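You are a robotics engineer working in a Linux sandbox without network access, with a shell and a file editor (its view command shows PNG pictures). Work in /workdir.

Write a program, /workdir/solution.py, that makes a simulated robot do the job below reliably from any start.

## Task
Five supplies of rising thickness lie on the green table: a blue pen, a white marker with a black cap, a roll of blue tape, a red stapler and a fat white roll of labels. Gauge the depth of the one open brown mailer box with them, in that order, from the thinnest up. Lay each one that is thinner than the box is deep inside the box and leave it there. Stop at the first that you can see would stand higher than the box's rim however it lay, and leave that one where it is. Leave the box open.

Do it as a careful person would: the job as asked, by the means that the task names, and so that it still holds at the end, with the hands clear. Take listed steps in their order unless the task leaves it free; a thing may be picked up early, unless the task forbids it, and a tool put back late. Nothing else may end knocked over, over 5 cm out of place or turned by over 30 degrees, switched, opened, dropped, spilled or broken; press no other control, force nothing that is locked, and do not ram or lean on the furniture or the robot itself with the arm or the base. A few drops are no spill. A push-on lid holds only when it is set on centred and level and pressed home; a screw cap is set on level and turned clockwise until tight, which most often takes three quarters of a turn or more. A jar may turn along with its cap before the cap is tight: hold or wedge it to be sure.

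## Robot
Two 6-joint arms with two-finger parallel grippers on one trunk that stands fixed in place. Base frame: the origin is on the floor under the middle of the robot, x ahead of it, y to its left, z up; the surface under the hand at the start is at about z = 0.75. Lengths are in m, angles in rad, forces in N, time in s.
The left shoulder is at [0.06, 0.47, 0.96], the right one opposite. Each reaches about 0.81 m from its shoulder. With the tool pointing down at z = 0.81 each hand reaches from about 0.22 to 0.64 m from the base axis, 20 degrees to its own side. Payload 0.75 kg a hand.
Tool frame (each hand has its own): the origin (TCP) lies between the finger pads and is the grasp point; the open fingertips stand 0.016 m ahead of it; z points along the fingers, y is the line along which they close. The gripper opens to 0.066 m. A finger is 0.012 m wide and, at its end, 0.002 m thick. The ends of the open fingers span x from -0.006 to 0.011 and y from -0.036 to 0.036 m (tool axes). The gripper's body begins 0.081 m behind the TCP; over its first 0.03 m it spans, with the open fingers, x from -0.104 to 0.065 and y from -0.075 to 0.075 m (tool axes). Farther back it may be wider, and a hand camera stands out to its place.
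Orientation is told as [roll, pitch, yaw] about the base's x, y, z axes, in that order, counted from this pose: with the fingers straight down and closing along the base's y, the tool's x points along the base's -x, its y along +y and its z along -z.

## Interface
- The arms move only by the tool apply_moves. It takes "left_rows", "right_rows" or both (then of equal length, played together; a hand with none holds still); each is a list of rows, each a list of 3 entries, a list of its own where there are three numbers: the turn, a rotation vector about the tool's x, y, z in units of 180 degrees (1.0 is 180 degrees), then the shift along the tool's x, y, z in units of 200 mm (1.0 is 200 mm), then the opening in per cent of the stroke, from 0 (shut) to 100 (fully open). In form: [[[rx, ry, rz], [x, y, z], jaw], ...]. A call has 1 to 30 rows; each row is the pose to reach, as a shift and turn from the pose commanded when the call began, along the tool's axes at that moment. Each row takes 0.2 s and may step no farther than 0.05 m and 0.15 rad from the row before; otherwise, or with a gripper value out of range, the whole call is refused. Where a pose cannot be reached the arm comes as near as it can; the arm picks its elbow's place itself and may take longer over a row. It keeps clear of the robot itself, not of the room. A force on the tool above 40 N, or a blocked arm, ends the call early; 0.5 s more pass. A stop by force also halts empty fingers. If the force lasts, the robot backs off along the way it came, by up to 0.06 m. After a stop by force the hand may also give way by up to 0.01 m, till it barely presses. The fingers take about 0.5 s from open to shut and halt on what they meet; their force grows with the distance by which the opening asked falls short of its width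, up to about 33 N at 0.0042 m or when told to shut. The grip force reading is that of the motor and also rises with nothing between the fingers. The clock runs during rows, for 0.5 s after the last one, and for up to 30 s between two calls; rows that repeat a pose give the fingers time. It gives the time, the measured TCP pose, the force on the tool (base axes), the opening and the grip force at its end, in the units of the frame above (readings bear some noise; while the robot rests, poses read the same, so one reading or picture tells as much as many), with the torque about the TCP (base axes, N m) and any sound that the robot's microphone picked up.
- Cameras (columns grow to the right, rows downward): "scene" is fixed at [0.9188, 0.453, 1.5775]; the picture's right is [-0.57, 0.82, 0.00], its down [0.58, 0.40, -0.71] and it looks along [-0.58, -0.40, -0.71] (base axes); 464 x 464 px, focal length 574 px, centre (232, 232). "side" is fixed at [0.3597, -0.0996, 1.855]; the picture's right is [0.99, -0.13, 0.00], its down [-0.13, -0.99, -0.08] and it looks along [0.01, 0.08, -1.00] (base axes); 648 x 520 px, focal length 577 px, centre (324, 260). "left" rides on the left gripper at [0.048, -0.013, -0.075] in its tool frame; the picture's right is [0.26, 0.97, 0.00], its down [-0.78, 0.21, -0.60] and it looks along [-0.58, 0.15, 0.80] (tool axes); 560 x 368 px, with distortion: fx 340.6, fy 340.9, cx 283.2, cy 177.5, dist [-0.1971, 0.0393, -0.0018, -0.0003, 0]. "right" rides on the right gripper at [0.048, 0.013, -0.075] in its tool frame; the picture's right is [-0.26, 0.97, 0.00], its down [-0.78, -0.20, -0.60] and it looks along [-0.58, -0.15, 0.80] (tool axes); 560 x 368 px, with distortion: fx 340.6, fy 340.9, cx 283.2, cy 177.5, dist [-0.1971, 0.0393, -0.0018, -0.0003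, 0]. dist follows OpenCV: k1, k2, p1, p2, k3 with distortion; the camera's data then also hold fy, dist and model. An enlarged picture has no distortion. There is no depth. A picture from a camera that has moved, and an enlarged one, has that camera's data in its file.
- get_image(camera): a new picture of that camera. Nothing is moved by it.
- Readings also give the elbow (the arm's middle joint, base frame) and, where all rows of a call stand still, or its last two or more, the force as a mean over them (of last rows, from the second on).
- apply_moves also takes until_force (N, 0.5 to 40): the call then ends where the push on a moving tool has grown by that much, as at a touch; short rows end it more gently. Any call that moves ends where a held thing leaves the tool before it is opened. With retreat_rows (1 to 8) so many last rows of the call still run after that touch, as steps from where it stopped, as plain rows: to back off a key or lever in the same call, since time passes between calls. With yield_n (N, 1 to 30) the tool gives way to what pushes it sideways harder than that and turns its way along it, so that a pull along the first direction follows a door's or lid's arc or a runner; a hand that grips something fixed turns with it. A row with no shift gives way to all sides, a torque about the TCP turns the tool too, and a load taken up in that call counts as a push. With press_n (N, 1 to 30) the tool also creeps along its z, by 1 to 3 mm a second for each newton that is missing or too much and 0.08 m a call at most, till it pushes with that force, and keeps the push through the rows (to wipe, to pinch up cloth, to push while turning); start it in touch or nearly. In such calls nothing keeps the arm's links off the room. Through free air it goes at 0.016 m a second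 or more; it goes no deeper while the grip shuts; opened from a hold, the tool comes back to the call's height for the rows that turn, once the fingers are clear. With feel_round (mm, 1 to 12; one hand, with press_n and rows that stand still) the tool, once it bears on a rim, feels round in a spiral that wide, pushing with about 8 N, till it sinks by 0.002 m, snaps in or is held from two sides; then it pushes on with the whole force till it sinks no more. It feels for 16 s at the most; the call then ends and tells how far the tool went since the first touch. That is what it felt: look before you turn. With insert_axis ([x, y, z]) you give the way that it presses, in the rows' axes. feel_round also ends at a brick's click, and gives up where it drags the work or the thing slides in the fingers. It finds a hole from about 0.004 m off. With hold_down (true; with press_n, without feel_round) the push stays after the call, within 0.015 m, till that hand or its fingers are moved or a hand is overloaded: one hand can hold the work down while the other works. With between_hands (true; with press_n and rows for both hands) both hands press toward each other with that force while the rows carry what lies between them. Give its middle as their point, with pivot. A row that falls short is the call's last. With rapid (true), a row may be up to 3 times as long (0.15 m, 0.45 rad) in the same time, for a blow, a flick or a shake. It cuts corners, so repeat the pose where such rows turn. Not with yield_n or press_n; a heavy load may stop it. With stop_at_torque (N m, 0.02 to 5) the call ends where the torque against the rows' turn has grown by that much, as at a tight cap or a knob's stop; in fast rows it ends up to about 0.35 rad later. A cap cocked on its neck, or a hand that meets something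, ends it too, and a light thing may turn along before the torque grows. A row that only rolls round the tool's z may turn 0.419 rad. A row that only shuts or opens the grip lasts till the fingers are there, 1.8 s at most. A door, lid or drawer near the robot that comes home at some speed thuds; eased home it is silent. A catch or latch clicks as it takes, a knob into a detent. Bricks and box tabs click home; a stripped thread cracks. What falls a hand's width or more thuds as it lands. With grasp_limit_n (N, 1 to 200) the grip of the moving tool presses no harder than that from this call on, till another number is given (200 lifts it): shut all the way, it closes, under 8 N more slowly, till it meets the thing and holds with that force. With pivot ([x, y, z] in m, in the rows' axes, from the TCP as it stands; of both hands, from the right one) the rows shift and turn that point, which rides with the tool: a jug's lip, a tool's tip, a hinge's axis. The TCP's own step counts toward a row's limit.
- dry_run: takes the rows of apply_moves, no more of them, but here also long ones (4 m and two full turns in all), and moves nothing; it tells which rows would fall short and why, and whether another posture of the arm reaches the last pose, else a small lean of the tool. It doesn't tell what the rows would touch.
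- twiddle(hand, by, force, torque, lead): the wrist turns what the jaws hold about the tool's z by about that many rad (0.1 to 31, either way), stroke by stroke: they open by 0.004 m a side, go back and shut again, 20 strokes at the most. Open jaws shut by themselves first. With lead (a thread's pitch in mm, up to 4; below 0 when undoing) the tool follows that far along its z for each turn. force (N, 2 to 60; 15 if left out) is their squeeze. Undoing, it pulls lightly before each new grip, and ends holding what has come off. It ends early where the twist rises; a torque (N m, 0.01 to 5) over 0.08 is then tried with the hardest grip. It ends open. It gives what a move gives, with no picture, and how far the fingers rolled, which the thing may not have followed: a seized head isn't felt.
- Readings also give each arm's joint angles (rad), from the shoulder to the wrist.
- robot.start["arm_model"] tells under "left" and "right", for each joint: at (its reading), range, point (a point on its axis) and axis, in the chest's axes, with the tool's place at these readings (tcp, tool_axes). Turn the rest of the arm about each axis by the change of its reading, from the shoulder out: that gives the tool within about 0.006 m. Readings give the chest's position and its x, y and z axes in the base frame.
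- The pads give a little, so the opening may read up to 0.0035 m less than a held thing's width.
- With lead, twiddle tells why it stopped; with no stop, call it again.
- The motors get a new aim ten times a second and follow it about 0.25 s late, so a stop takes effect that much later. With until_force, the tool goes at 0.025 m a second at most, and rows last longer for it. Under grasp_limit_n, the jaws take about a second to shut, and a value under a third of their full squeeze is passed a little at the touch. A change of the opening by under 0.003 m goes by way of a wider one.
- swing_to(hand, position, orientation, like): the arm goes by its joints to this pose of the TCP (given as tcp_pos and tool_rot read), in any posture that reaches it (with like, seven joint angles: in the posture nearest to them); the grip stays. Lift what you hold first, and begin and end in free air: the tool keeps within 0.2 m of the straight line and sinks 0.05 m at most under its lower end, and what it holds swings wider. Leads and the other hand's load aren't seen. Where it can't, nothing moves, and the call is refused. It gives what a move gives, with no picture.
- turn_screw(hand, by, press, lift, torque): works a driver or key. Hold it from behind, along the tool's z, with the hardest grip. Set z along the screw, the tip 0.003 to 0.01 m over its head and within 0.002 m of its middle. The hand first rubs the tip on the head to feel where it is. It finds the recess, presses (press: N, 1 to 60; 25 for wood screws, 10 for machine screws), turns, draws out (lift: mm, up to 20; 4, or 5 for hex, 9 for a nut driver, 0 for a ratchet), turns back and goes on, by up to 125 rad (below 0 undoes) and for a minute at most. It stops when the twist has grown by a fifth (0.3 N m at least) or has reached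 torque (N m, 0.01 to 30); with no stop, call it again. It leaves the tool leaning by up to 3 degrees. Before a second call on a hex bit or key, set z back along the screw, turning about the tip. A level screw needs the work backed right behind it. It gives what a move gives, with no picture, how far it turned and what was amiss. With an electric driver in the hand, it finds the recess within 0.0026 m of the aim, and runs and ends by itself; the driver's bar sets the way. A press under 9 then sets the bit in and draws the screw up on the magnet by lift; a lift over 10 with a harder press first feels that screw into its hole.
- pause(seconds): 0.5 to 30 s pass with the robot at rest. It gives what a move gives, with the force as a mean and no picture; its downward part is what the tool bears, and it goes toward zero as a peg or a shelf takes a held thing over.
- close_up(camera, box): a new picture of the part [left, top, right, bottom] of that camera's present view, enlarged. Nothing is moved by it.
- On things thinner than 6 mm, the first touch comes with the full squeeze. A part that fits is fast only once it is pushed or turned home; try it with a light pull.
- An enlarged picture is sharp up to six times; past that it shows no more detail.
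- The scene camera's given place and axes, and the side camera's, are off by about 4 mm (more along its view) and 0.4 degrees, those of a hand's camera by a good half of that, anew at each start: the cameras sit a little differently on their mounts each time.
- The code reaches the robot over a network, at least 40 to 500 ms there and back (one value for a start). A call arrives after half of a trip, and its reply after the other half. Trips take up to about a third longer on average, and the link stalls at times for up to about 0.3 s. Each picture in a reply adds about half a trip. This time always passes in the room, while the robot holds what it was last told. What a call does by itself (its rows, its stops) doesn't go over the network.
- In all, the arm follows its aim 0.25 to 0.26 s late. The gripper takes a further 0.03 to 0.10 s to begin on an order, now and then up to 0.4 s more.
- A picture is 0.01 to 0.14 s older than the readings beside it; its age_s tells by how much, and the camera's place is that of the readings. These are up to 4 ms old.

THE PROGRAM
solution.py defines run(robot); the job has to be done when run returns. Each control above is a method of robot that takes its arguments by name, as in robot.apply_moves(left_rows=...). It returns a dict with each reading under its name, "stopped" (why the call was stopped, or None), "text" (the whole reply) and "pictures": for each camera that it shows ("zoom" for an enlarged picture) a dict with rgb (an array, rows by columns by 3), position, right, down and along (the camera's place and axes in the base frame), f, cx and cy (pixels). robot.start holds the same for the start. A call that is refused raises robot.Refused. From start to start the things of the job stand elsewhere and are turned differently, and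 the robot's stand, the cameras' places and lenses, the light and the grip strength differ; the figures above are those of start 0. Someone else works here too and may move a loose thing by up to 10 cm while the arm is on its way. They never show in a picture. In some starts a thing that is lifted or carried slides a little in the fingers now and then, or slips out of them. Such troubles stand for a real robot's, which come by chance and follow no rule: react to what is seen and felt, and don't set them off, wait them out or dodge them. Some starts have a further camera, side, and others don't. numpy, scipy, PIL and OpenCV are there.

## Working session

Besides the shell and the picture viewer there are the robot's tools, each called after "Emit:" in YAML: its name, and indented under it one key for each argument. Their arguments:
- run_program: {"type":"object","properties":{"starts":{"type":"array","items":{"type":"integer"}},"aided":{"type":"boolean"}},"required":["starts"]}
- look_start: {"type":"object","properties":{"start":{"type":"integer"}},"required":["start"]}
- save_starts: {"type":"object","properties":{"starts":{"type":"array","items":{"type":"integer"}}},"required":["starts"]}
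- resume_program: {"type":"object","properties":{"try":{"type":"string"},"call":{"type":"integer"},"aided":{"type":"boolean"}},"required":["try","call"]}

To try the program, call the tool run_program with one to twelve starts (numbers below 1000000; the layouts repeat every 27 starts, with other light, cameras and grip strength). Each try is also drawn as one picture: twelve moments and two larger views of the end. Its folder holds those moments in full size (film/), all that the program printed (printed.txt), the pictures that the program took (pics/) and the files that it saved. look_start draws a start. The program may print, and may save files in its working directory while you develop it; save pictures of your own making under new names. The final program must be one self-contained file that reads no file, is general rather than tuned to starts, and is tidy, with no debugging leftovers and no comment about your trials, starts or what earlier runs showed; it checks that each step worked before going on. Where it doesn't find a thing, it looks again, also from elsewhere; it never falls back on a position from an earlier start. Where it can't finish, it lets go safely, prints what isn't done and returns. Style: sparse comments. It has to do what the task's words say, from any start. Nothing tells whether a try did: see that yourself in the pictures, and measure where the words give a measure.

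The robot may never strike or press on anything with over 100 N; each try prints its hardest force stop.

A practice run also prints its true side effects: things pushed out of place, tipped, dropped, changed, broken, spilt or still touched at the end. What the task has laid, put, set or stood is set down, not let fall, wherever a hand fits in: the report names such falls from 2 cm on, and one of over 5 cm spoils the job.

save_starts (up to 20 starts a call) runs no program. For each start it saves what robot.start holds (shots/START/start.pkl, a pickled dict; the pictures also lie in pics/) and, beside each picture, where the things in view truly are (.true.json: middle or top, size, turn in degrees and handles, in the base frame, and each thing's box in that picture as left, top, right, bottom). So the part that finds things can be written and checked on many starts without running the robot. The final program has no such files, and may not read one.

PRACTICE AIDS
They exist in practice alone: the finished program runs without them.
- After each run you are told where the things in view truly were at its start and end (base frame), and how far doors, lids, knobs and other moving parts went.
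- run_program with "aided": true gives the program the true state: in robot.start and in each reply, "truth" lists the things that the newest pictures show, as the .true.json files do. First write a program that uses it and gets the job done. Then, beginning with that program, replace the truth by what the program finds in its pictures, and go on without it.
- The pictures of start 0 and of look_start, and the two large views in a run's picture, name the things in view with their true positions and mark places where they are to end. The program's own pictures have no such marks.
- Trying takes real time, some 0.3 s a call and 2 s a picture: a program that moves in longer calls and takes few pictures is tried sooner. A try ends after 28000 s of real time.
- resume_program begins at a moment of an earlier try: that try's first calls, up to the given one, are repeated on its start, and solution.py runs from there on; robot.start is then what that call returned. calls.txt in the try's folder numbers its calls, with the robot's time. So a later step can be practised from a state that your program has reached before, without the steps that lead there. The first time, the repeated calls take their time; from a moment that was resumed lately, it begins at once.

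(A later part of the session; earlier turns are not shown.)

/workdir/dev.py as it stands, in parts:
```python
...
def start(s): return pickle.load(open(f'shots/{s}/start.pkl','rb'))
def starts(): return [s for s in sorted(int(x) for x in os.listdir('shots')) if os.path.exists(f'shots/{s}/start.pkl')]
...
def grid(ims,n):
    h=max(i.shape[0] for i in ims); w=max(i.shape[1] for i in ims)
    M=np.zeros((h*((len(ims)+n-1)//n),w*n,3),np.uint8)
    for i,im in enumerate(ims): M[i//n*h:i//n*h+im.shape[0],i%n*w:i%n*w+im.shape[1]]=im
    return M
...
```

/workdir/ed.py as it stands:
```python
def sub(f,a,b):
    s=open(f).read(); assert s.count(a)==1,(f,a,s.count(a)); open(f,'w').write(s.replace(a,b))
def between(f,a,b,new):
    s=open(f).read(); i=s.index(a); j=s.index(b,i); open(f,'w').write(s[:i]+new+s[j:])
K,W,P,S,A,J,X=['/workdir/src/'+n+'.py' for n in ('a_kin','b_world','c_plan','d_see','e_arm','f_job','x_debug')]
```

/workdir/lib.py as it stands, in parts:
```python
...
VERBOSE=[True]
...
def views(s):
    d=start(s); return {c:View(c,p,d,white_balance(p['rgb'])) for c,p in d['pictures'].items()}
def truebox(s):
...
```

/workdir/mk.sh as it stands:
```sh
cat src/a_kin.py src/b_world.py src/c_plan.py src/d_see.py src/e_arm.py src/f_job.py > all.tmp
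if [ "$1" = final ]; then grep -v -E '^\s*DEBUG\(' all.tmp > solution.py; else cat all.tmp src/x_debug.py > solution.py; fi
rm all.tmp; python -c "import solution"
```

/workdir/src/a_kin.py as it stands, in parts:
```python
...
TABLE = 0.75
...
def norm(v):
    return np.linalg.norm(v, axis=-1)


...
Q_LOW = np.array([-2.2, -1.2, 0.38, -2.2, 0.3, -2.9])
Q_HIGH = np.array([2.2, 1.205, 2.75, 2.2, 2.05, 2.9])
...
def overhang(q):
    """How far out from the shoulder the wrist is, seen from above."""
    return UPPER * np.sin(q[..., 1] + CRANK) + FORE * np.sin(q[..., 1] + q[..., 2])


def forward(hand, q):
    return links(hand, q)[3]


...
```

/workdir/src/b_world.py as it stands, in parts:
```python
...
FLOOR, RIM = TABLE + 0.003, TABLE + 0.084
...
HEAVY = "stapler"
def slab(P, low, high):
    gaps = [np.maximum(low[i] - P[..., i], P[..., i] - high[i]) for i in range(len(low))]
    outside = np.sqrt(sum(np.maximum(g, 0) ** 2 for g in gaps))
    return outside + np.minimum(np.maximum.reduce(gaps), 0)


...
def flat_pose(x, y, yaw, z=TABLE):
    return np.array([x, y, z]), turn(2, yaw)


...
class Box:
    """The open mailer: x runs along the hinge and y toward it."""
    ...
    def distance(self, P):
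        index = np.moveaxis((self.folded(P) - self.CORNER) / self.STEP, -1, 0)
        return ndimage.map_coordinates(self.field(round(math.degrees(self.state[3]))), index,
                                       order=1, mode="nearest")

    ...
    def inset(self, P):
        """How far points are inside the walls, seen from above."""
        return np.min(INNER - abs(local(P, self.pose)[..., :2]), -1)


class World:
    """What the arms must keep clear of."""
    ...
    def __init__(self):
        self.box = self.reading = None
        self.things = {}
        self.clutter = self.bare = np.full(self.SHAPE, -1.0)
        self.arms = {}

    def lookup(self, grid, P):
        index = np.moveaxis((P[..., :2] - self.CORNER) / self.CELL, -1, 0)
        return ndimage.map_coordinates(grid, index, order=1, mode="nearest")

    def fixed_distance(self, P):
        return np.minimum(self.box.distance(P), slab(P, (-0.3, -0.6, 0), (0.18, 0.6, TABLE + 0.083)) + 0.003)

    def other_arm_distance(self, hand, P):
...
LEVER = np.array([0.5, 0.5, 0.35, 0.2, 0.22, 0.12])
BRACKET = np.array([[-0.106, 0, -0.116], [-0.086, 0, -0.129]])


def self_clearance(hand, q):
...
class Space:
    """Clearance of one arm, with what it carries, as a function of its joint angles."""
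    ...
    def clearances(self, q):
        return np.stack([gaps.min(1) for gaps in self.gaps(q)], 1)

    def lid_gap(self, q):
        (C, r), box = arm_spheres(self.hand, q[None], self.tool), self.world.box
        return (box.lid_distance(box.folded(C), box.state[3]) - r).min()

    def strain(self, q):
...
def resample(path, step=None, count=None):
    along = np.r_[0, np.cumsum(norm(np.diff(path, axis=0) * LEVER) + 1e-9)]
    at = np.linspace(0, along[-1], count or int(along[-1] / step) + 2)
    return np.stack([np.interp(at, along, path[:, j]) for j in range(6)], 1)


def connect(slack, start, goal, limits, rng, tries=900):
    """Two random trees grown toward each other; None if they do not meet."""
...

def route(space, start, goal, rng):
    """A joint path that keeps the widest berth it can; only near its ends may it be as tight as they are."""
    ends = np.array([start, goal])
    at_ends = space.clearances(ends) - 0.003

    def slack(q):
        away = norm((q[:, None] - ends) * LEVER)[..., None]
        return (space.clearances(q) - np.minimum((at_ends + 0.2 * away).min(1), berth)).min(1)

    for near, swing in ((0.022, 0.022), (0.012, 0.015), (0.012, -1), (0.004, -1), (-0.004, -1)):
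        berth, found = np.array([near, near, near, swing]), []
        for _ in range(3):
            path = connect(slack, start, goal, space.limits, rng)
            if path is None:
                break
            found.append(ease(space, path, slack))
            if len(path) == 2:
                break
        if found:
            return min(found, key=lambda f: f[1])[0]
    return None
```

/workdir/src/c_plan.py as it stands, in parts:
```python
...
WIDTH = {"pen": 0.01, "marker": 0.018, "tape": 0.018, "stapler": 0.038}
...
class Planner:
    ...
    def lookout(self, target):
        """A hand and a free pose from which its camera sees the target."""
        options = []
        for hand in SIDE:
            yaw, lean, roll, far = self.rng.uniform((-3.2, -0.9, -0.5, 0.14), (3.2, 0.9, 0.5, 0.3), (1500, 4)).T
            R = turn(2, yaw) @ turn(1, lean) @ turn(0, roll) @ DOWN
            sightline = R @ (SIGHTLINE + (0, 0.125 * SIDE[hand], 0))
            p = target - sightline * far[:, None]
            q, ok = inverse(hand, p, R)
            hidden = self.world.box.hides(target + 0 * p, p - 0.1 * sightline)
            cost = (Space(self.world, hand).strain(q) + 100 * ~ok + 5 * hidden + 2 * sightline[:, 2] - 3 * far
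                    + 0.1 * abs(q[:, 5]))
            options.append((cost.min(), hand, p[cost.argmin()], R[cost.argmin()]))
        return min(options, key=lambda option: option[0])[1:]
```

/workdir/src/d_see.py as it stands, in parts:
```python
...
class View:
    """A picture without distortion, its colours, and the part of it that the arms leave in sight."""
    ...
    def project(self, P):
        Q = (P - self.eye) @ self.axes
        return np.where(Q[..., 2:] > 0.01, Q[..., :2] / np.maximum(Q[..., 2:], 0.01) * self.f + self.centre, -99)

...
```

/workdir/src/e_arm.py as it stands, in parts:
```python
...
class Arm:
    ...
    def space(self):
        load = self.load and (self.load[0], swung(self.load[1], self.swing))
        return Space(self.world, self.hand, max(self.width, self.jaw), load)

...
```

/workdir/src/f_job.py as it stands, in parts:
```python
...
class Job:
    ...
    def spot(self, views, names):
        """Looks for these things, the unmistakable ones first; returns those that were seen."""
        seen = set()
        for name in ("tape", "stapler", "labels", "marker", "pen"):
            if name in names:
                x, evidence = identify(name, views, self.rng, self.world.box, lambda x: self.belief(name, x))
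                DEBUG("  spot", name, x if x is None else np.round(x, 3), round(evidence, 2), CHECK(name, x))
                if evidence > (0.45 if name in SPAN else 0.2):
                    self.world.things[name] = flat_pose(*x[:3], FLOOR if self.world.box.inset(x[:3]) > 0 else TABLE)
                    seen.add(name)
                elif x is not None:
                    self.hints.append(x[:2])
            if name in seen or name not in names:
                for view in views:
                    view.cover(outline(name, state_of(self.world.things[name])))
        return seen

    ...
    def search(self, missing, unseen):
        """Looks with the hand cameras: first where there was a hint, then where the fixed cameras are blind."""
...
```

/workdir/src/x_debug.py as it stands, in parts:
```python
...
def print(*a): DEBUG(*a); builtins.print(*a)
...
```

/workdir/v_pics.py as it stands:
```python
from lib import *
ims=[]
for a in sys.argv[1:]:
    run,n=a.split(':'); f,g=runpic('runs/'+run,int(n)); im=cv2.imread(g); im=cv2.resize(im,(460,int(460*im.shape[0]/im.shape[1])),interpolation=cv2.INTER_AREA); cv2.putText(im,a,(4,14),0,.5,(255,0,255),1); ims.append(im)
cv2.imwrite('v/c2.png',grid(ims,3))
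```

```bash
cd /workdir && cat > t_routes.py <<'E'
from lib import *
VERBOSE[0]=False
P=sum([pickle.load(open(f'v/probs{k}.pkl','rb')) for k in (0,1)],[]); P.sort(key=lambda d:d['s'])
part=int(sys.argv[1]); rows=[]
for i,d in enumerate(P):
    if i%2!=part: continue
    W=World(); W.box=Box(*d['box']); W.things=d['things']; W.clutter=d['clutter']; W.arms=d['arms']
    sp=Space(W,d['hand'],WIDTH[d['name']],d['load']); q0,q=d['q0'],np.clip(d['q1'],Q_LOW,Q_HIGH)
    if d['name']==HEAVY and overhang(q)>.565: sp.limits[:,1]=Q_LOW[1],max(q[1],q0[1])
    t=time.time(); path=route(sp,q0,q,np.random.default_rng(int(sys.argv[2]) if len(sys.argv)>2 else 0)); t=time.time()-t
    if path is None: print(d['s'],d['name'],'NONE'); continue
    path=resample(path,.003); p,R=forward(d['hand'],path); c=sp.clearances(path)
    lid=min(sp.lid_gap(x) for x in path[::4]); lide=min(sp.lid_gap(x) for x in path[[0,-1]])
    h=p[:,2]-TABLE; inbox=W.box.inset(p)>0
    print(f"{d['s']%27:2d} {d['name']:8s}{d['hand'][0]} {'box' if d['boxed'] else 'tab'} len {len(path)*3:5d} hmax {h.max()*1000:4.0f} hmean {h.mean()*1000:4.0f} ends {h[0]*1000:3.0f} {h[-1]*1000:3.0f} room {(c.min(0)*1000).round().astype(int)} lid {lid*1000:.0f} / {lide*1000:.0f} t {t:.1f}",flush=True)
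E
cat > routes.sh <<'E'
(OMP_NUM_THREADS=1 python t_routes.py 0 $2 > v/ra.txt 2>&1 &  OMP_NUM_THREADS=1 python t_routes.py 1 $2 > v/rb.txt 2>&1; wait); cat v/ra.txt v/rb.txt | sort -n -s -k1,1 > v/$1.txt
python - <<F
import re,numpy as np
L=[l for l in open('v/$1.txt')]; G=[l for l in L if 'hmax' in l]
f=lambda k:np.array([float(re.search(k+r' +(-?[\d.]+)',l)[1]) for l in G])
h,m,n,t,lid=f('hmax'),f('hmean'),f('len'),f(' t'),f('lid'); le=f('/')
print(len(L),len(G),'hmax',np.percentile(h,[25,50,75,90,100]),'hmean',m.mean().round(),'len',n.mean().round(),'t',t.mean().round(1),t.max(),'lid<30',(lid<np.minimum(30,le-3)).sum(),'lid<40',(lid<np.minimum(40,le-3)).sum())
F
E
sh routes.sh base; awk '$7>230' v/base.txt
```

```text
136 136 hmax [178.   201.   212.25 252.   588.  ] hmean 156.0 len 678.0 t 3.3 12.9 lid<30 0 lid<40 0
 0 pen     l tab len   309 hmax  116 hmean   88 ends  51 116 room [26 40 98 56] lid 49 / 50 t 0.8
 0 marker  r box len   576 hmax  196 hmean  142 ends  52 131 room [39 39 63 40] lid 54 / 53 t 2.6
 0 tape    r box len   462 hmax  181 hmean  147 ends  58 128 room [44 40 86 42] lid 58 / 60 t 2.2
 0 pen     r box len   822 hmax  206 hmean  138 ends  52 140 room [40 40 74 30] lid 58 / 58 t 2.2
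 0 tape    l tab len   654 hmax  116 hmean   81 ends  51 116 room [ 43  40  70 111] lid 57 / 77 t 2.5
 0 stapler r box len   633 hmax  239 hmean  184 ends  81 164 room [47 44 64 42] lid 121 / 120 t 2.3
 1 pen     r box len   789 hmax  212 hmean  134 ends  52 140 room [36 40 43 27] lid 51 / 66 t 2.9
 1 tape    l tab len   549 hmax  116 hmean   87 ends  51 116 room [13 40 86 77] lid 110 / 108 t 0.5
 1 stapler r box len   981 hmax  211 hmean  169 ends  80 150 room [37 37 55 27] lid 51 / 54 t 3.5
 1 marker  r box len   936 hmax  205 hmean  149 ends  52 128 room [26 39 89 41] lid 44 / 40 t 3.3
 1 tape    r box len   324 hmax  179 hmean  145 ends  52 146 room [40 39 71 45] lid 66 / 66 t 1.1
 2 marker  l box len   462 hmax  201 hmean  148 ends  56 136 room [40 42 85 38] lid 54 / 61 t 2.4
 2 stapler r tab len   693 hmax  116 hmean   83 ends  51 116 room [40 40 95 77] lid 54 / 109 t 2.8
 2 pen     l box len   612 hmax  211 hmean  157 ends  52 161 room [46 40 73 39] lid 71 / 104 t 2.4
 2 tape    l box len   597 hmax  179 hmean  139 ends  52 124 room [44 39 70 48] lid 67 / 65 t 2.5
 2 stapler l box len   441 hmax  211 hmean  164 ends  76 145 room [42 40 87 44] lid 56 / 113 t 1.6
 3 pen     l box len  1041 hmax  233 hmean  138 ends  55 179 room [23 33 23 23] lid 38 / 37 t 4.4
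 3 marker  r box len  1101 hmax  588 hmean  347 ends  52 179 room [17 40 33 19] lid 33 / 31 t 4.3
 3 stapler r box len   906 hmax  265 hmean  205 ends  76 187 room [31 37 44 48] lid 45 / 49 t 5.5
 3 marker  r tab len   552 hmax  117 hmean   76 ends  52 117 room [22 40 71 64] lid 42 / 35 t 1.9
 3 tape    l box len   588 hmax  211 hmean  132 ends  58 179 room [14 37 63 61] lid 36 / 28 t 2.6
 4 marker  l box len   648 hmax  217 hmean  161 ends  52 138 room [35 39 96 24] lid 54 / 105 t 2.3
 4 stapler r tab len   303 hmax  117 hmean   82 ends  52 117 room [49 40 72 94] lid 63 / 71 t 0.1
 4 pen     l box len   579 hmax  215 hmean  163 ends  52 125 room [32 40 56 30] lid 58 / 105 t 2.1
 4 tape    l box len   627 hmax  180 hmean  143 ends  58 128 room [43 40 84 44] lid 76 / 115 t 2.3
 4 stapler l box len   585 hmax  216 hmean  153 ends  52 121 room [38 39 78 38] lid 53 / 89 t 2.7
 5 pen     l box len   573 hmax  197 hmean  149 ends  52 125 room [52 39 72 39] lid 95 / 93 t 1.8
 5 tape    l box len   618 hmax  178 hmean  145 ends  58 151 room [43 40 51 47] lid 104 / 104 t 2.2
 5 stapler l box len   579 hmax  211 hmean  174 ends  76 145 room [37 40 41 37] lid 126 / 129 t 1.9
 5 marker  l box len   402 hmax  195 hmean  141 ends  52 127 room [47 39 90 42] lid 72 / 86 t 1.3
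 5 stapler r tab len   609 hmax  116 hmean   93 ends  51 116 room [45 38 63 78] lid 146 / 180 t 1.7
 6 marker  r box len   627 hmax  198 hmean  141 ends  52 128 room [42 40 84 37] lid 56 / 68 t 2.2
 6 tape    r box len   522 hmax  183 hmean  144 ends  52 124 room [44 39 69 44] lid 59 / 101 t 1.9
 6 pen     r box len   543 hmax  195 hmean  142 ends  52 130 room [ 35  39 100  32] lid 50 / 76 t 2.4
 6 tape    l tab len   843 hmax  116 hmean   90 ends  54 116 room [42 34 85 51] lid 56 / 101 t 3.8
 6 stapler r box len   603 hmax  205 hmean  165 ends  76 144 room [40 37 54 44] lid 92 / 92 t 1.9
 7 pen     l tab len   654 hmax  148 hmean  111 ends  51 116 room [33 40 71 45] lid 48 / 48 t 2.1
 7 marker  r box len   537 hmax  216 hmean  165 ends  52 139 room [39 40 83 38] lid 53 / 53 t 2.8
 7 tape    r box len   492 hmax  178 hmean  141 ends  58 135 room [42 40 86 46] lid 58 / 112 t 2.6
 7 pen     r box len   477 hmax  197 hmean  142 ends  52 125 room [ 35  39 103  35] lid 49 / 65 t 1.9
 7 tape    l tab len   966 hmax  165 hmean  140 ends  54 116 room [35 37 69 43] lid 49 / 84 t 4.2
 7 stapler r box len   738 hmax  208 hmean  163 ends  76 144 room [32 32 73 40] lid 114 / 141 t 3.0
 8 pen     l tab len   657 hmax  140 hmean  109 ends  51 117 room [37 40 71 41] lid 53 / 54 t 3.0
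 8 marker  r box len   507 hmax  206 hmean  146 ends  55 134 room [43 41 66 39] lid 62 / 72 t 2.8
 8 tape    r box len   480 hmax  177 hmean  142 ends  57 151 room [39 40 63 46] lid 56 / 83 t 2.4
 8 pen     r box len   495 hmax  201 hmean  148 ends  52 125 room [ 31  39 100  43] lid 46 / 53 t 3.0
 8 tape    l tab len   546 hmax  116 hmean   84 ends  51 116 room [38 40 74 53] lid 52 / 56 t 3.8
 8 stapler r box len   699 hmax  205 hmean  163 ends  76 144 room [34 40 56 41] lid 109 / 135 t 2.7
 9 pen     l box len   960 hmax  576 hmean  351 ends  53 179 room [11 32 26 19] lid 31 / 26 t 4.3
 9 marker  l box len   942 hmax  566 hmean  349 ends  52 179 room [19 40 25 20] lid 35 / 34 t 3.7
 9 tape    r box len  1041 hmax  524 hmean  343 ends  60 179 room [22 35 53 30] lid 38 / 36 t 8.7
 9 stapler l box len   798 hmax  206 hmean  153 ends  79 180 room [17 38 68 35] lid 34 / 31 t 6.8
 9 marker  r tab len   603 hmax  118 hmean  103 ends  52 118 room [24 39 71 52] lid 36 / 36 t 2.5
 9 tape    l tab len   579 hmax  116 hmean   87 ends  51 116 room [40 39 70 52] lid 52 / 52 t 1.8
 9 stapler r tab len   732 hmax  118 hmean   81 ends  52 118 room [22 16 86 54] lid 58 / 68 t 0.4
10 marker  r box len   624 hmax  192 hmean  137 ends  52 132 room [ 46  40 107  43] lid 140 / 136 t 2.9
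10 tape    r box len   447 hmax  178 hmean  139 ends  52 123 room [45 40 67 47] lid 136 / 136 t 2.2
10 pen     r box len   453 hmax  197 hmean  141 ends  52 130 room [49 39 98 41] lid 101 / 99 t 2.1
10 tape    l tab len   492 hmax  116 hmean   85 ends  51 116 room [ 90  40  70 107] lid 283 / 306 t 0.1
10 stapler r box len   846 hmax  210 hmean  158 ends  52 121 room [52 40 62 32] lid 114 / 113 t 3.3
12 pen     r box len   357 hmax  211 hmean  148 ends  53 127 room [32 40 64 38] lid 71 / 66 t 2.0
12 tape    l box len   738 hmax  178 hmean  140 ends  52 141 room [40 40 36 44] lid 117 / 117 t 3.1
12 marker  r box len   537 hmax  221 hmean  157 ends  52 140 room [31 39 76 34] lid 80 / 77 t 2.3
12 stapler r box len   687 hmax  217 hmean  179 ends  80 146 room [34 42 63 35] lid 93 / 93 t 3.0
13 pen     r box len   492 hmax  218 hmean  158 ends  57 125 room [ 43  42 106  39] lid 76 / 73 t 2.4
13 tape    l box len   708 hmax  180 hmean  137 ends  52 128 room [37 40 49 49] lid 64 / 82 t 2.8
13 stapler r box len   729 hmax  212 hmean  159 ends  52 120 room [42 40 62 34] lid 117 / 115 t 3.1
13 marker  l box len   507 hmax  221 hmean  154 ends  52 127 room [39 39 73 38] lid 80 / 80 t 2.4
13 stapler r tab len   339 hmax  140 hmean  114 ends  80 140 room [11 44 84 37] lid 264 / 293 t 1.7
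14 marker  l box len   912 hmax  321 hmean  235 ends  52 137 room [28 39 82 20] lid 42 / 42 t 4.9
14 stapler r tab len  1020 hmax  424 hmean  296 ends  81 141 room [34 41 54 80] lid 50 / 73 t 4.4
14 pen     l box len   600 hmax  213 hmean  161 ends  54 124 room [36 42 64 37] lid 53 / 82 t 3.2
14 tape    l box len   654 hmax  177 hmean  138 ends  58 129 room [45 40 81 40] lid 91 / 91 t 3.5
14 stapler l box len   606 hmax  216 hmean  165 ends  52 121 room [39 39 60 39] lid 53 / 60 t 3.5
15 pen     r box len   357 hmax  205 hmean  157 ends  52 123 room [32 40 57 44] lid 96 / 94 t 2.0
15 tape    l box len   690 hmax  179 hmean  134 ends  52 123 room [45 39 70 46] lid 59 / 70 t 3.9
15 marker  r box len   648 hmax  193 hmean  148 ends  52 124 room [33 40 82 39] lid 79 / 75 t 3.1
15 stapler r box len   531 hmax  213 hmean  156 ends  52 121 room [44 40 70 41] lid 71 / 107 t 2.8
16 pen     l box len   936 hmax  204 hmean  157 ends  52 125 room [29 39 60 20] lid 142 / 142 t 2.5
16 tape    l box len   567 hmax  176 hmean  127 ends  52 124 room [47 39 79 44] lid 112 / 112 t 2.7
16 stapler l box len   645 hmax  211 hmean  155 ends  52 120 room [45 40 61 35] lid 60 / 123 t 3.4
16 marker  l box len   579 hmax  208 hmean  156 ends  52 128 room [36 38 69 46] lid 50 / 50 t 3.2
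16 stapler r tab len  1032 hmax  187 hmean  167 ends  81 141 room [33 38 72 33] lid 46 / 52 t 6.7
17 pen     l box len  1206 hmax  217 hmean  138 ends  52 166 room [29 22 18 25] lid 46 / 49 t 11.2
17 tape    l tab len   897 hmax  142 hmean  102 ends  58 117 room [13 26 85 49] lid 29 / 26 t 4.9
17 stapler r tab len   645 hmax  116 hmean   82 ends  51 116 room [29 40 76 67] lid 46 / 42 t 5.2
17 pen     l tab len   153 hmax  118 hmean   83 ends  57 118 room [34 42 39 81] lid 48 / 48 t 0.2
17 marker  r box len  1116 hmax  568 hmean  383 ends  58 182 room [19 44 56 20] lid 42 / 33 t 3.9
17 tape    l box len  1062 hmax  555 hmean  360 ends  53 177 room [21 40 39 39] lid 36 / 35 t 10.4
17 stapler l box len   975 hmax  555 hmean  366 ends  76 180 room [28 40 52 25] lid 43 / 43 t 7.7
18 pen     r box len   618 hmax  201 hmean  145 ends  52 124 room [31 39 91 35] lid 45 / 103 t 3.0
18 tape    l tab len   414 hmax  116 hmean   75 ends  51 116 room [ 44  40  89 109] lid 58 / 72 t 1.2
18 stapler r box len   639 hmax  209 hmean  166 ends  76 155 room [30 40 75 31] lid 98 / 98 t 3.3
18 marker  r box len   762 hmax  195 hmean  136 ends  52 132 room [37 38 70 35] lid 71 / 103 t 3.1
18 tape    r box len   639 hmax  186 hmean  143 ends  52 145 room [33 39 70 53] lid 47 / 47 t 3.6
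19 pen     r box len   750 hmax  211 hmean  141 ends  52 139 room [43 40 71 27] lid 59 / 73 t 3.6
19 tape    l box len  1056 hmax  200 hmean  109 ends  53 140 room [25 40 69 61] lid 41 / 38 t 5.9
19 pen     l tab len   594 hmax  171 hmean  126 ends  52 117 room [28 40 86 46] lid 50 / 50 t 3.0
19 marker  r box len   600 hmax  213 hmean  156 ends  52 128 room [28 39 43 42] lid 52 / 60 t 2.8
19 stapler r box len   618 hmax  213 hmean  166 ends  76 145 room [27 40 70 27] lid 110 / 109 t 2.7
20 pen     l box len   915 hmax  203 hmean  147 ends  55 133 room [27 41 56 38] lid 41 / 41 t 5.5
20 marker  l box len  1173 hmax  570 hmean  365 ends  53 175 room [25 40 69 20] lid 41 / 39 t 5.7
20 stapler r tab len   507 hmax  177 hmean  146 ends  79 140 room [31 39 73 27] lid 44 / 44 t 4.6
20 marker  r tab len   291 hmax  118 hmean   84 ends  55 118 room [42 38 92 61] lid 65 / 65 t 0.1
20 tape    l box len   840 hmax  175 hmean  144 ends  57 155 room [33 39 42 46] lid 51 / 48 t 3.6
20 stapler l box len   924 hmax  551 hmean  364 ends  77 161 room [36 40 43 33] lid 50 / 53 t 8.7
21 pen     l box len   861 hmax  208 hmean  160 ends  52 122 room [26 40 57 41] lid 64 / 118 t 3.8
21 tape    l box len   654 hmax  178 hmean  136 ends  52 123 room [47 40 77 45] lid 119 / 117 t 2.9
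21 marker  l box len   468 hmax  193 hmean  148 ends  52 127 room [39 39 69 42] lid 54 / 90 t 2.7
21 stapler l box len   510 hmax  217 hmean  158 ends  53 121 room [38 39 88 44] lid 52 / 70 t 3.4
22 pen     l box len   306 hmax  207 hmean  158 ends  52 160 room [30 40 69 40] lid 123 / 127 t 1.9
22 tape    l box len   801 hmax  174 hmean  133 ends  58 141 room [34 40 86 43] lid 113 / 112 t 3.4
22 marker  r box len   576 hmax  208 hmean  159 ends  52 135 room [47 39 51 36] lid 68 / 68 t 2.2
22 stapler r box len   669 hmax  207 hmean  156 ends  76 145 room [33 40 41 46] lid 55 / 55 t 3.3
23 pen     l box len   483 hmax  201 hmean  149 ends  53 130 room [35 39 91 36] lid 49 / 80 t 2.9
23 tape    l box len   669 hmax  178 hmean  141 ends  58 151 room [43 40 72 47] lid 66 / 65 t 3.3
23 stapler l box len   810 hmax  208 hmean  143 ends  76 154 room [40 40 37 36] lid 70 / 91 t 3.5
23 marker  l box len   744 hmax  191 hmean  127 ends  55 131 room [40 43 63 35] lid 59 / 108 t 3.2
23 stapler r tab len   618 hmax  117 hmean   77 ends  52 117 room [39 40 86 95] lid 53 / 53 t 3.4
24 marker  l box len   717 hmax  214 hmean  164 ends  51 123 room [25 40 60 46] lid 51 / 67 t 3.5
24 stapler r tab len   777 hmax  199 hmean  156 ends  75 140 room [30 40 73 39] lid 44 / 66 t 5.8
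24 pen     l box len   543 hmax  199 hmean  141 ends  52 125 room [ 42  40 108  27] lid 66 / 100 t 3.1
24 tape    l box len   903 hmax  177 hmean  143 ends  52 121 room [39 38 70 47] lid 126 / 126 t 4.1
24 stapler l box len   621 hmax  208 hmean  157 ends  51 119 room [41 40 90 33] lid 56 / 87 t 3.7
25 pen     r tab len   681 hmax  201 hmean  148 ends  52 117 room [22 40 69 37] lid 40 / 35 t 3.4
25 marker  r box len  1689 hmax  292 hmean  233 ends  59 184 room [ 8 45 40  1] lid 24 / 22 t 4.2
25 stapler r tab len   801 hmax  117 hmean   68 ends  52 117 room [18 40 70 75] lid 37 / 31 t 3.3
25 pen     l box len  1029 hmax  587 hmean  326 ends  52 173 room [34 39 52 20] lid 49 / 53 t 4.2
25 tape    l box len   546 hmax  202 hmean  149 ends  58 177 room [25 40 71 52] lid 40 / 39 t 2.6
25 stapler l box len   795 hmax  207 hmean  146 ends  76 162 room [38 40 50 47] lid 52 / 52 t 4.8
26 pen     l tab len   420 hmax  116 hmean   74 ends  51 116 room [15 40 81 42] lid 36 / 29 t 1.8
26 marker  l tab len  1314 hmax  218 hmean  164 ends  58 116 room [27 43 36  5] lid 41 / 41 t 12.9
26 tape    l box len   693 hmax  178 hmean  131 ends  58 149 room [21 40 53 49] lid 38 / 35 t 3.1
26 pen     l box len   546 hmax  227 hmean  157 ends  55 137 room [10 43 72 26] lid 25 / 24 t 3.0
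26 marker  l box len   630 hmax  204 hmean  151 ends  52 135 room [12 39 69 41] lid 27 / 26 t 2.6
26 stapler r box len   573 hmax  209 hmean  163 ends  77 151 room [32 40 48 46] lid 46 / 46 t 2.8
```

```bash
cd /workdir && python - <<'E'
from ed import *
between(W,'def route(space, start, goal, rng):','            path = connect(','''def route(space, start, goal, rng):
    """A joint path that keeps a load low and the widest berth it can; near its ends it may be as tight as they are."""
    ends = np.array([start, goal])
    at_ends = space.clearances(ends) - 0.003

    def slack(q):
        away = norm((q[:, None] - ends) * LEVER)[..., None]
        return np.minimum((space.clearances(q) - np.minimum((at_ends + 0.2 * away).min(1), berth)).min(1),
                          ceiling - forward(space.hand, q)[0][:, 2])

    low = [max(TABLE + 0.27, forward(space.hand, ends)[0][:, 2].max() + 0.02)] if space.dangle else []
    for ceiling, near, swing in [(z, *gaps) for z in low for gaps in BERTHS[:4]] + [(2, *gaps) for gaps in BERTHS]:
        berth, found = np.array([near, near, near, swing]), []
        for _ in range(3):
''')
sub(W,'''BRACKET = np.array([[-0.106, 0, -0.116], [-0.086, 0, -0.129]])
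''','''BRACKET = np.array([[-0.106, 0, -0.116], [-0.086, 0, -0.129]])
BERTHS = (0.022, 0.022), (0.012, 0.015), (0.012, -1), (0.004, -1), (-0.004, -1)
''')
E
cat > cmp.sh <<'E'
python - <<F
import re
A=open('v/$1.txt').readlines();B=open('v/$2.txt').readlines()
g=lambda l,k:float(re.search(k+r' +(-?[\d.]+)',l)[1])
for a,b in zip(A,B):
    if 'NONE' in b or max(g(a,'hmax'),g(b,'hmax'))>${3:-260}: print(a[:17],'|',re.sub(r'hmean.*room','',a[17:-1]),'->',re.sub(r'hmean.*room','',b[17:-1]))
F
E
sh routes.sh low; sh cmp.sh base low
```

```text
136 136 hmax [177.75 201.   212.   224.5  593.  ] hmean 145.0 len 676.0 t 4.1 16.6 lid<30 0 lid<40 1
 3 marker  r box  | len  1101 hmax  588  [17 40 33 19] lid 33 / 31 t 4.3 -> len  1206 hmax  593  [17 40 33 20] lid 32 / 31 t 13.2
 3 stapler r box  | len   906 hmax  265  [31 37 44 48] lid 45 / 49 t 5.5 -> len   879 hmax  218  [30 38 44 47] lid 43 / 49 t 8.4
 9 pen     l box  | len   960 hmax  576  [11 32 26 19] lid 31 / 26 t 4.3 -> len  1827 hmax  234  [11 30 26 13] lid 26 / 26 t 5.4
 9 marker  l box  | len   942 hmax  566  [19 40 25 20] lid 35 / 34 t 3.7 -> len  1119 hmax  232  [19 40 25 17] lid 34 / 34 t 9.5
 9 tape    r box  | len  1041 hmax  524  [22 35 53 30] lid 38 / 36 t 8.7 -> len  1068 hmax  515  [22 35 39 26] lid 39 / 36 t 15.1
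14 marker  l box  | len   912 hmax  321  [28 39 82 20] lid 42 / 42 t 4.9 -> len   780 hmax  268  [28 39 82 33] lid 42 / 42 t 4.3
14 stapler r tab  | len  1020 hmax  424  [34 41 54 80] lid 50 / 73 t 4.4 -> len   804 hmax  191  [33 41 69 20] lid 48 / 73 t 7.0
17 marker  r box  | len  1116 hmax  568  [19 44 56 20] lid 42 / 33 t 3.9 -> len   855 hmax  216  [18 38 65 14] lid 33 / 33 t 10.7
17 tape    l box  | len  1062 hmax  555  [21 40 39 39] lid 36 / 35 t 10.4 -> len   996 hmax  542  [21 40 68 38] lid 38 / 35 t 16.6
17 stapler l box  | len   975 hmax  555  [28 40 52 25] lid 43 / 43 t 7.7 -> len   996 hmax  556  [28 40 44 28] lid 46 / 43 t 15.5
20 marker  l box  | len  1173 hmax  570  [25 40 69 20] lid 41 / 39 t 5.7 -> len  1035 hmax  228  [25 40 76 27] lid 39 / 39 t 6.2
20 stapler l box  | len   924 hmax  551  [36 40 43 33] lid 50 / 53 t 8.7 -> len  1002 hmax  204  [33 39 46 46] lid 47 / 53 t 15.7
25 marker  r box  | len  1689 hmax  292  [ 8 45 40  1] lid 24 / 22 t 4.2 -> len   993 hmax  232  [ 8 39 67 -1] lid 26 / 22 t 12.2
25 pen     l box  | len  1029 hmax  587  [34 39 52 20] lid 49 / 53 t 4.2 -> len   936 hmax  229  [35 39 52 29] lid 49 / 53 t 9.3
```

```bash
cd /workdir && python - <<'E'
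import json,glob,collections,numpy as np
D=collections.defaultdict(list)
for f in glob.glob('shots/*/pics/*.true.json'):
    J=json.load(open(f)); J=J if isinstance(J,list) else J.get('things',J)
    for t in J:
        if 'centre' in t: D[t['name']].append((t['centre'],t.get('size'),t.get('foot_top_z')))
for n,v in sorted(D.items()):
    c=np.array([a[0] for a in v]); print(n,len(v),c.min(0),c.max(0),v[0][1],v[0][2])
E
grep -n "search\|\[2[0-9][0-9] " runs/039_start151/log.txt | head -0; python v_pics.py 039_start151:136 039_start151:137 039_start151:231
```

```text
bagged black top 44 [ 0.607 -0.584  0.764] [ 0.657 -0.334  0.764] [0.338, 0.262, 0.029] [0.75, 0.779]
bagged checked shirt 12 [0.672 0.491 0.763] [0.672 0.541 0.763] [0.326, 0.251, 0.026] [0.75, 0.776]
bagged grey top 52 [ 0.579 -0.591  0.783] [ 0.629 -0.341  0.783] [0.31, 0.218, 0.037] [0.762, 0.803]
bagged light blue top 44 [ 0.579 -0.622  0.798] [ 0.628 -0.372  0.798] [0.316, 0.207, 0.059] [0.764, 0.832]
bagged navy top 44 [0.617 0.327 0.782] [0.617 0.527 0.782] [0.335, 0.246, 0.054] [0.753, 0.811]
bagged rainbow top 12 [ 0.635 -0.662  0.815] [ 0.685 -0.412  0.815] [0.316, 0.215, 0.081] [0.767, 0.863]
dust flap 304 [ 0.366 -0.324  0.98 ] [0.828 0.283 0.981] None None
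front flap 184 [ 0.275 -0.331  1.144] [0.691 0.273 1.149] None None
label roll 196 [ 0.233 -0.6    0.803] [ 0.37  -0.35   0.803] [0.09, 0.09, 0.106] [0.75, 0.856]
mailer box 160 [ 0.541 -0.145  0.792] [0.669 0.122 0.792] [0.36, 0.303, 0.084] [0.75, 0.834]
mailer box lid 208 [ 0.343 -0.263  0.968] [0.77  0.206 0.971] None None
marker pen 224 [ 0.225 -0.217  0.759] [0.408 0.1   0.759] [0.135, 0.02, 0.018] [0.75, 0.768]
masking tape 224 [0.245 0.222 0.762] [0.454 0.488 0.762] [0.112, 0.112, 0.025] [0.75, 0.775]
pen 224 [ 0.258 -0.025  0.755] [0.39  0.288 0.755] [0.142, 0.012, 0.01] [0.75, 0.76]
stapler 224 [ 0.239 -0.371  0.766] [ 0.422 -0.086  0.766] [0.15, 0.038, 0.032] [0.75, 0.782]
stapler arm 224 [ 0.24  -0.37   0.791] [ 0.421 -0.087  0.791] None None
```

View /workdir/v/c2.png

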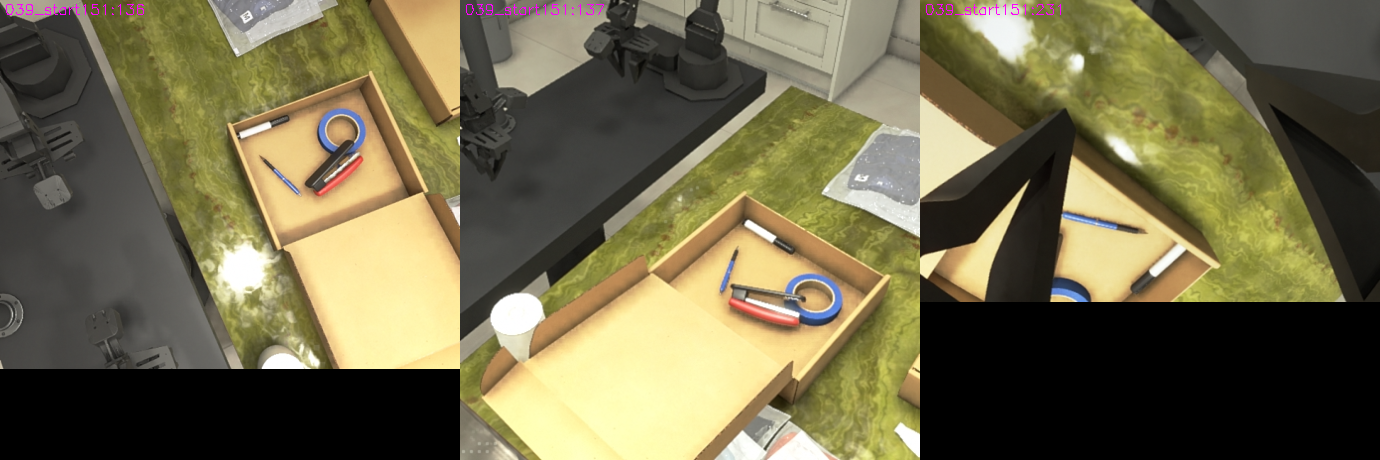

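```bash
cd /workdir && cat > t_tmp.py <<'E'
from lib import *
ims=[]
for s in starts():
    d=start(s)
    for c,p in d['pictures'].items():
        if c not in('scene','side'): continue
        v=View(c,p,d,np.ones(3)); uv=v.project(np.array([.4,-.85,.9])); h,w=p['rgb'].shape[:2]
        if 40<uv[0]<w-40 and 40<uv[1]<h-40 and len(ims)<8 and s%27 not in [k[0] for k in ims]:
            im=cv2.resize(p['rgb'][:,:,::-1],None,fx=460/w,fy=460/w)
            for y,col in((-.7,(0,255,0)),(-.8,(0,255,255)),(-.9,(0,0,255))):
                P=np.array([(.1,y,.75),(.8,y,.75),(.8,y,1.1),(.1,y,1.1)]); cv2.polylines(im,[(v.project(P)*460/w).astype(np.int32)],True,col,1)
            cv2.putText(im,f'{s} {c}',(4,14),0,.5,(255,0,255),1); ims.append((s%27,im))
cv2.imwrite('v/c2.png',grid([i[1] for i in ims],4))
E
python t_tmp.py
```

```text
(no output)
```

View /workdir/v/c2.png

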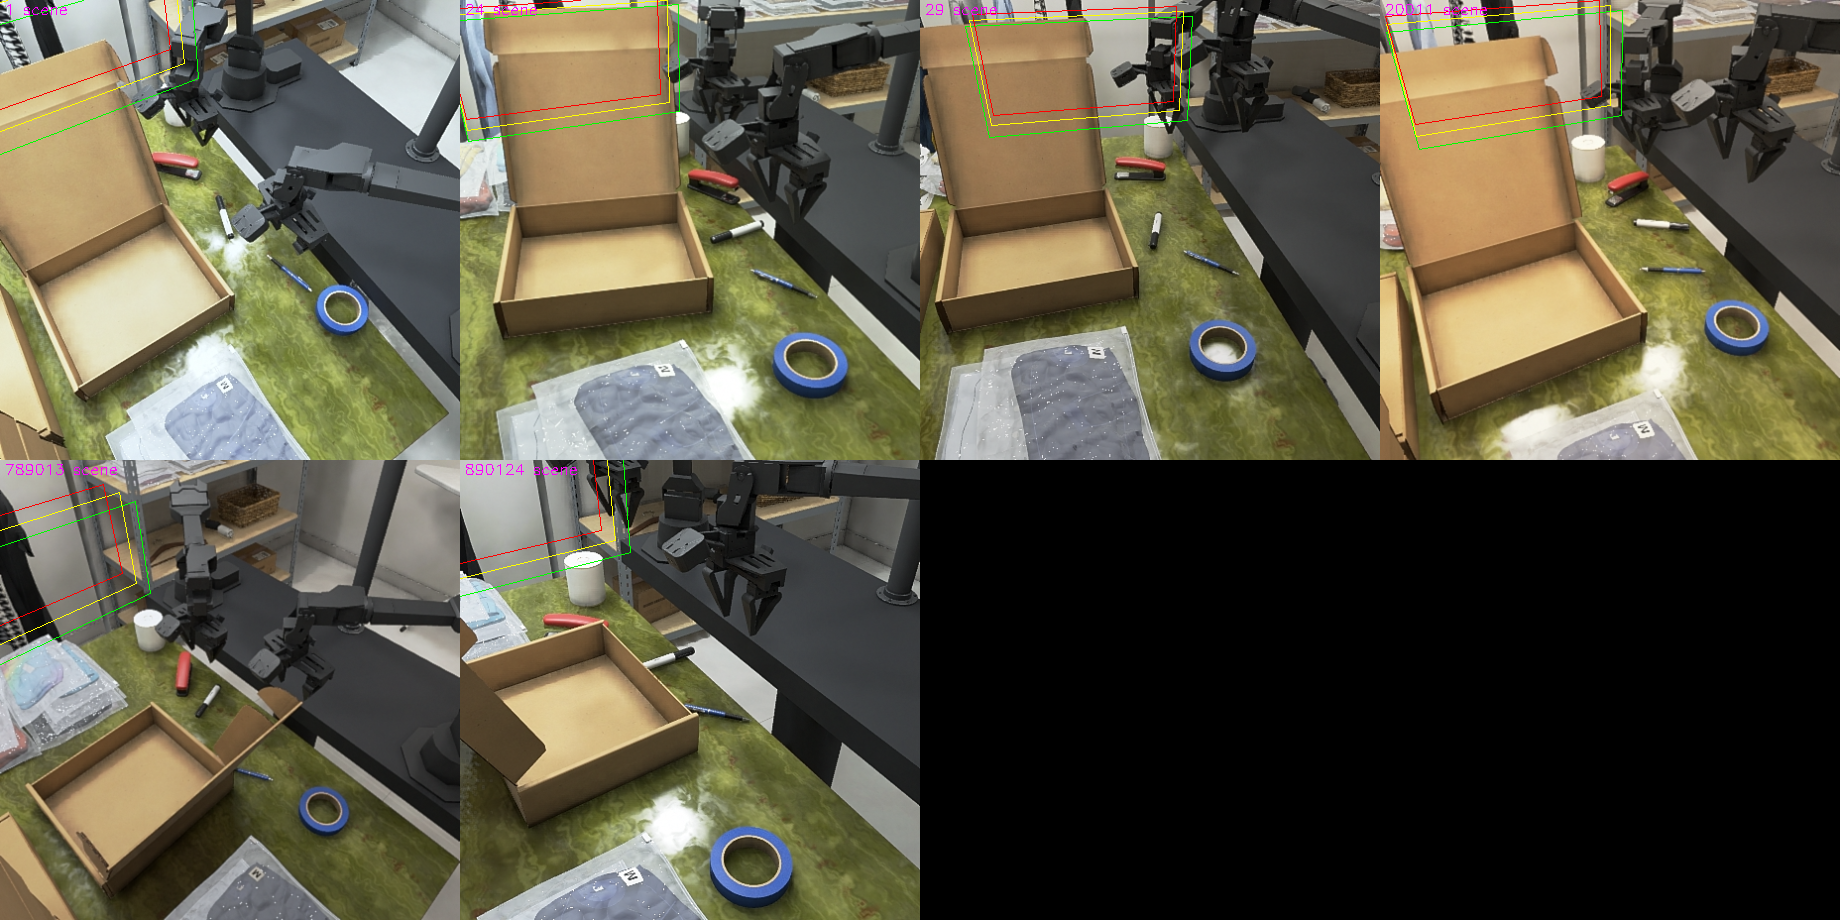

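```bash
cd /workdir && python - <<'E'
from ed import *
sub(W,'''        self.arms = {}

''','''        self.arms, self.band = {}, np.array([-0.52, 0.52])

''')
sub(W,'''        return np.minimum(self.box.distance(P), slab(P, (-0.3, -0.6, 0), (0.18, 0.6, TABLE + 0.083)) + 0.003)
''','''        """Distance to the box, to the robot's stand, and to the unknown room on both sides of the supplies."""
        aside = np.maximum(-slab(P[..., 1:], self.band[:1], self.band[1:]), 0.33 - P[..., 0])
        stand = slab(P, (-0.3, -0.6, 0), (0.18, 0.6, TABLE + 0.083)) + 0.003
        return np.minimum.reduce([self.box.distance(P), stand, aside])

    def put(self, name, pose):
        self.things[name] = pose
        self.band = np.array([min(self.band[0], pose[0][1] - 0.21), max(self.band[1], pose[0][1] + 0.25)])
''')
sub(J,'''                    self.world.things[name] = flat_pose(*x[:3], FLOOR if self.world.box.inset(x[:3]) > 0 else TABLE)
''','''                    self.world.put(name, flat_pose(*x[:3], FLOOR if self.world.box.inset(x[:3]) > 0 else TABLE))
''')
sub(P,'''            cost = (Space(self.world, hand).strain(q) + 100 * ~ok + 5 * hidden + 2 * sightline[:, 2] - 3 * far
                    + 0.1 * abs(q[:, 5]))
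''','''            space = Space(self.world, hand)
            ok &= space.clearances(q).min(1) > 0.035
            cost = space.strain(q) + 100 * ~ok + 5 * hidden + 2 * sightline[:, 2] - 3 * far + 0.1 * abs(q[:, 5])
''')
sub('t_routes.py','W.things=d[\'things\'];','[W.put(n,p) for e in P if e["s"]==d["s"] for n,p in e["things"].items()]; W.things=d[\'things\'];')
sub('t_routes.py','t {t:.1f}"','t {t:.1f} xmin {p[:,0].min()*1000:.0f} near {(p[:,0]<.24).mean():.2f} clut {((W.lookup(W.clutter,p)<0)&(W.box.inset(p)<-.02)).mean():.2f}"')
E
sh routes.sh band; python - <<'E'
import re,numpy as np
L=open('/workdir/v/band.txt').readlines(); g=lambda l,k:float(re.search(k+r' +(-?[\d.]+)',l)[1])
for k in('near','clut'): print(k,np.mean([g(l,k) for l in L]))
for l in L:
    if g(l,'near')>.25 or g(l,'clut')>.1: print(l[:17],l[l.index('xmin'):-1])
E
```

```text
136 136 hmax [177. 201. 212. 223. 573.] hmean 145.0 len 667.0 t 4.0 16.2 lid<30 0 lid<40 0
near 0.022794117647058826
clut 0.015147058823529413
 3 stapler r box  xmin 291 near 0.00 clut 0.33
 7 tape    l tab  xmin 196 near 0.31 clut 0.00
 9 pen     l box  xmin 277 near 0.00 clut 0.25
 9 marker  l box  xmin 283 near 0.00 clut 0.14
 9 stapler l box  xmin 314 near 0.00 clut 0.22
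14 stapler r tab  xmin 217 near 0.26 clut 0.00
16 stapler r tab  xmin 201 near 0.49 clut 0.01
17 pen     l box  xmin 257 near 0.00 clut 0.17
24 stapler r tab  xmin 208 near 0.47 clut 0.00
24 tape    l box  xmin 299 near 0.00 clut 0.33
25 pen     r tab  xmin 193 near 0.41 clut 0.00
25 marker  r box  xmin 256 near 0.00 clut 0.33
26 marker  l tab  xmin 61 near 0.80 clut 0.00
```

```bash
cd /workdir && sh mk.sh
```

```text
(no output)
```

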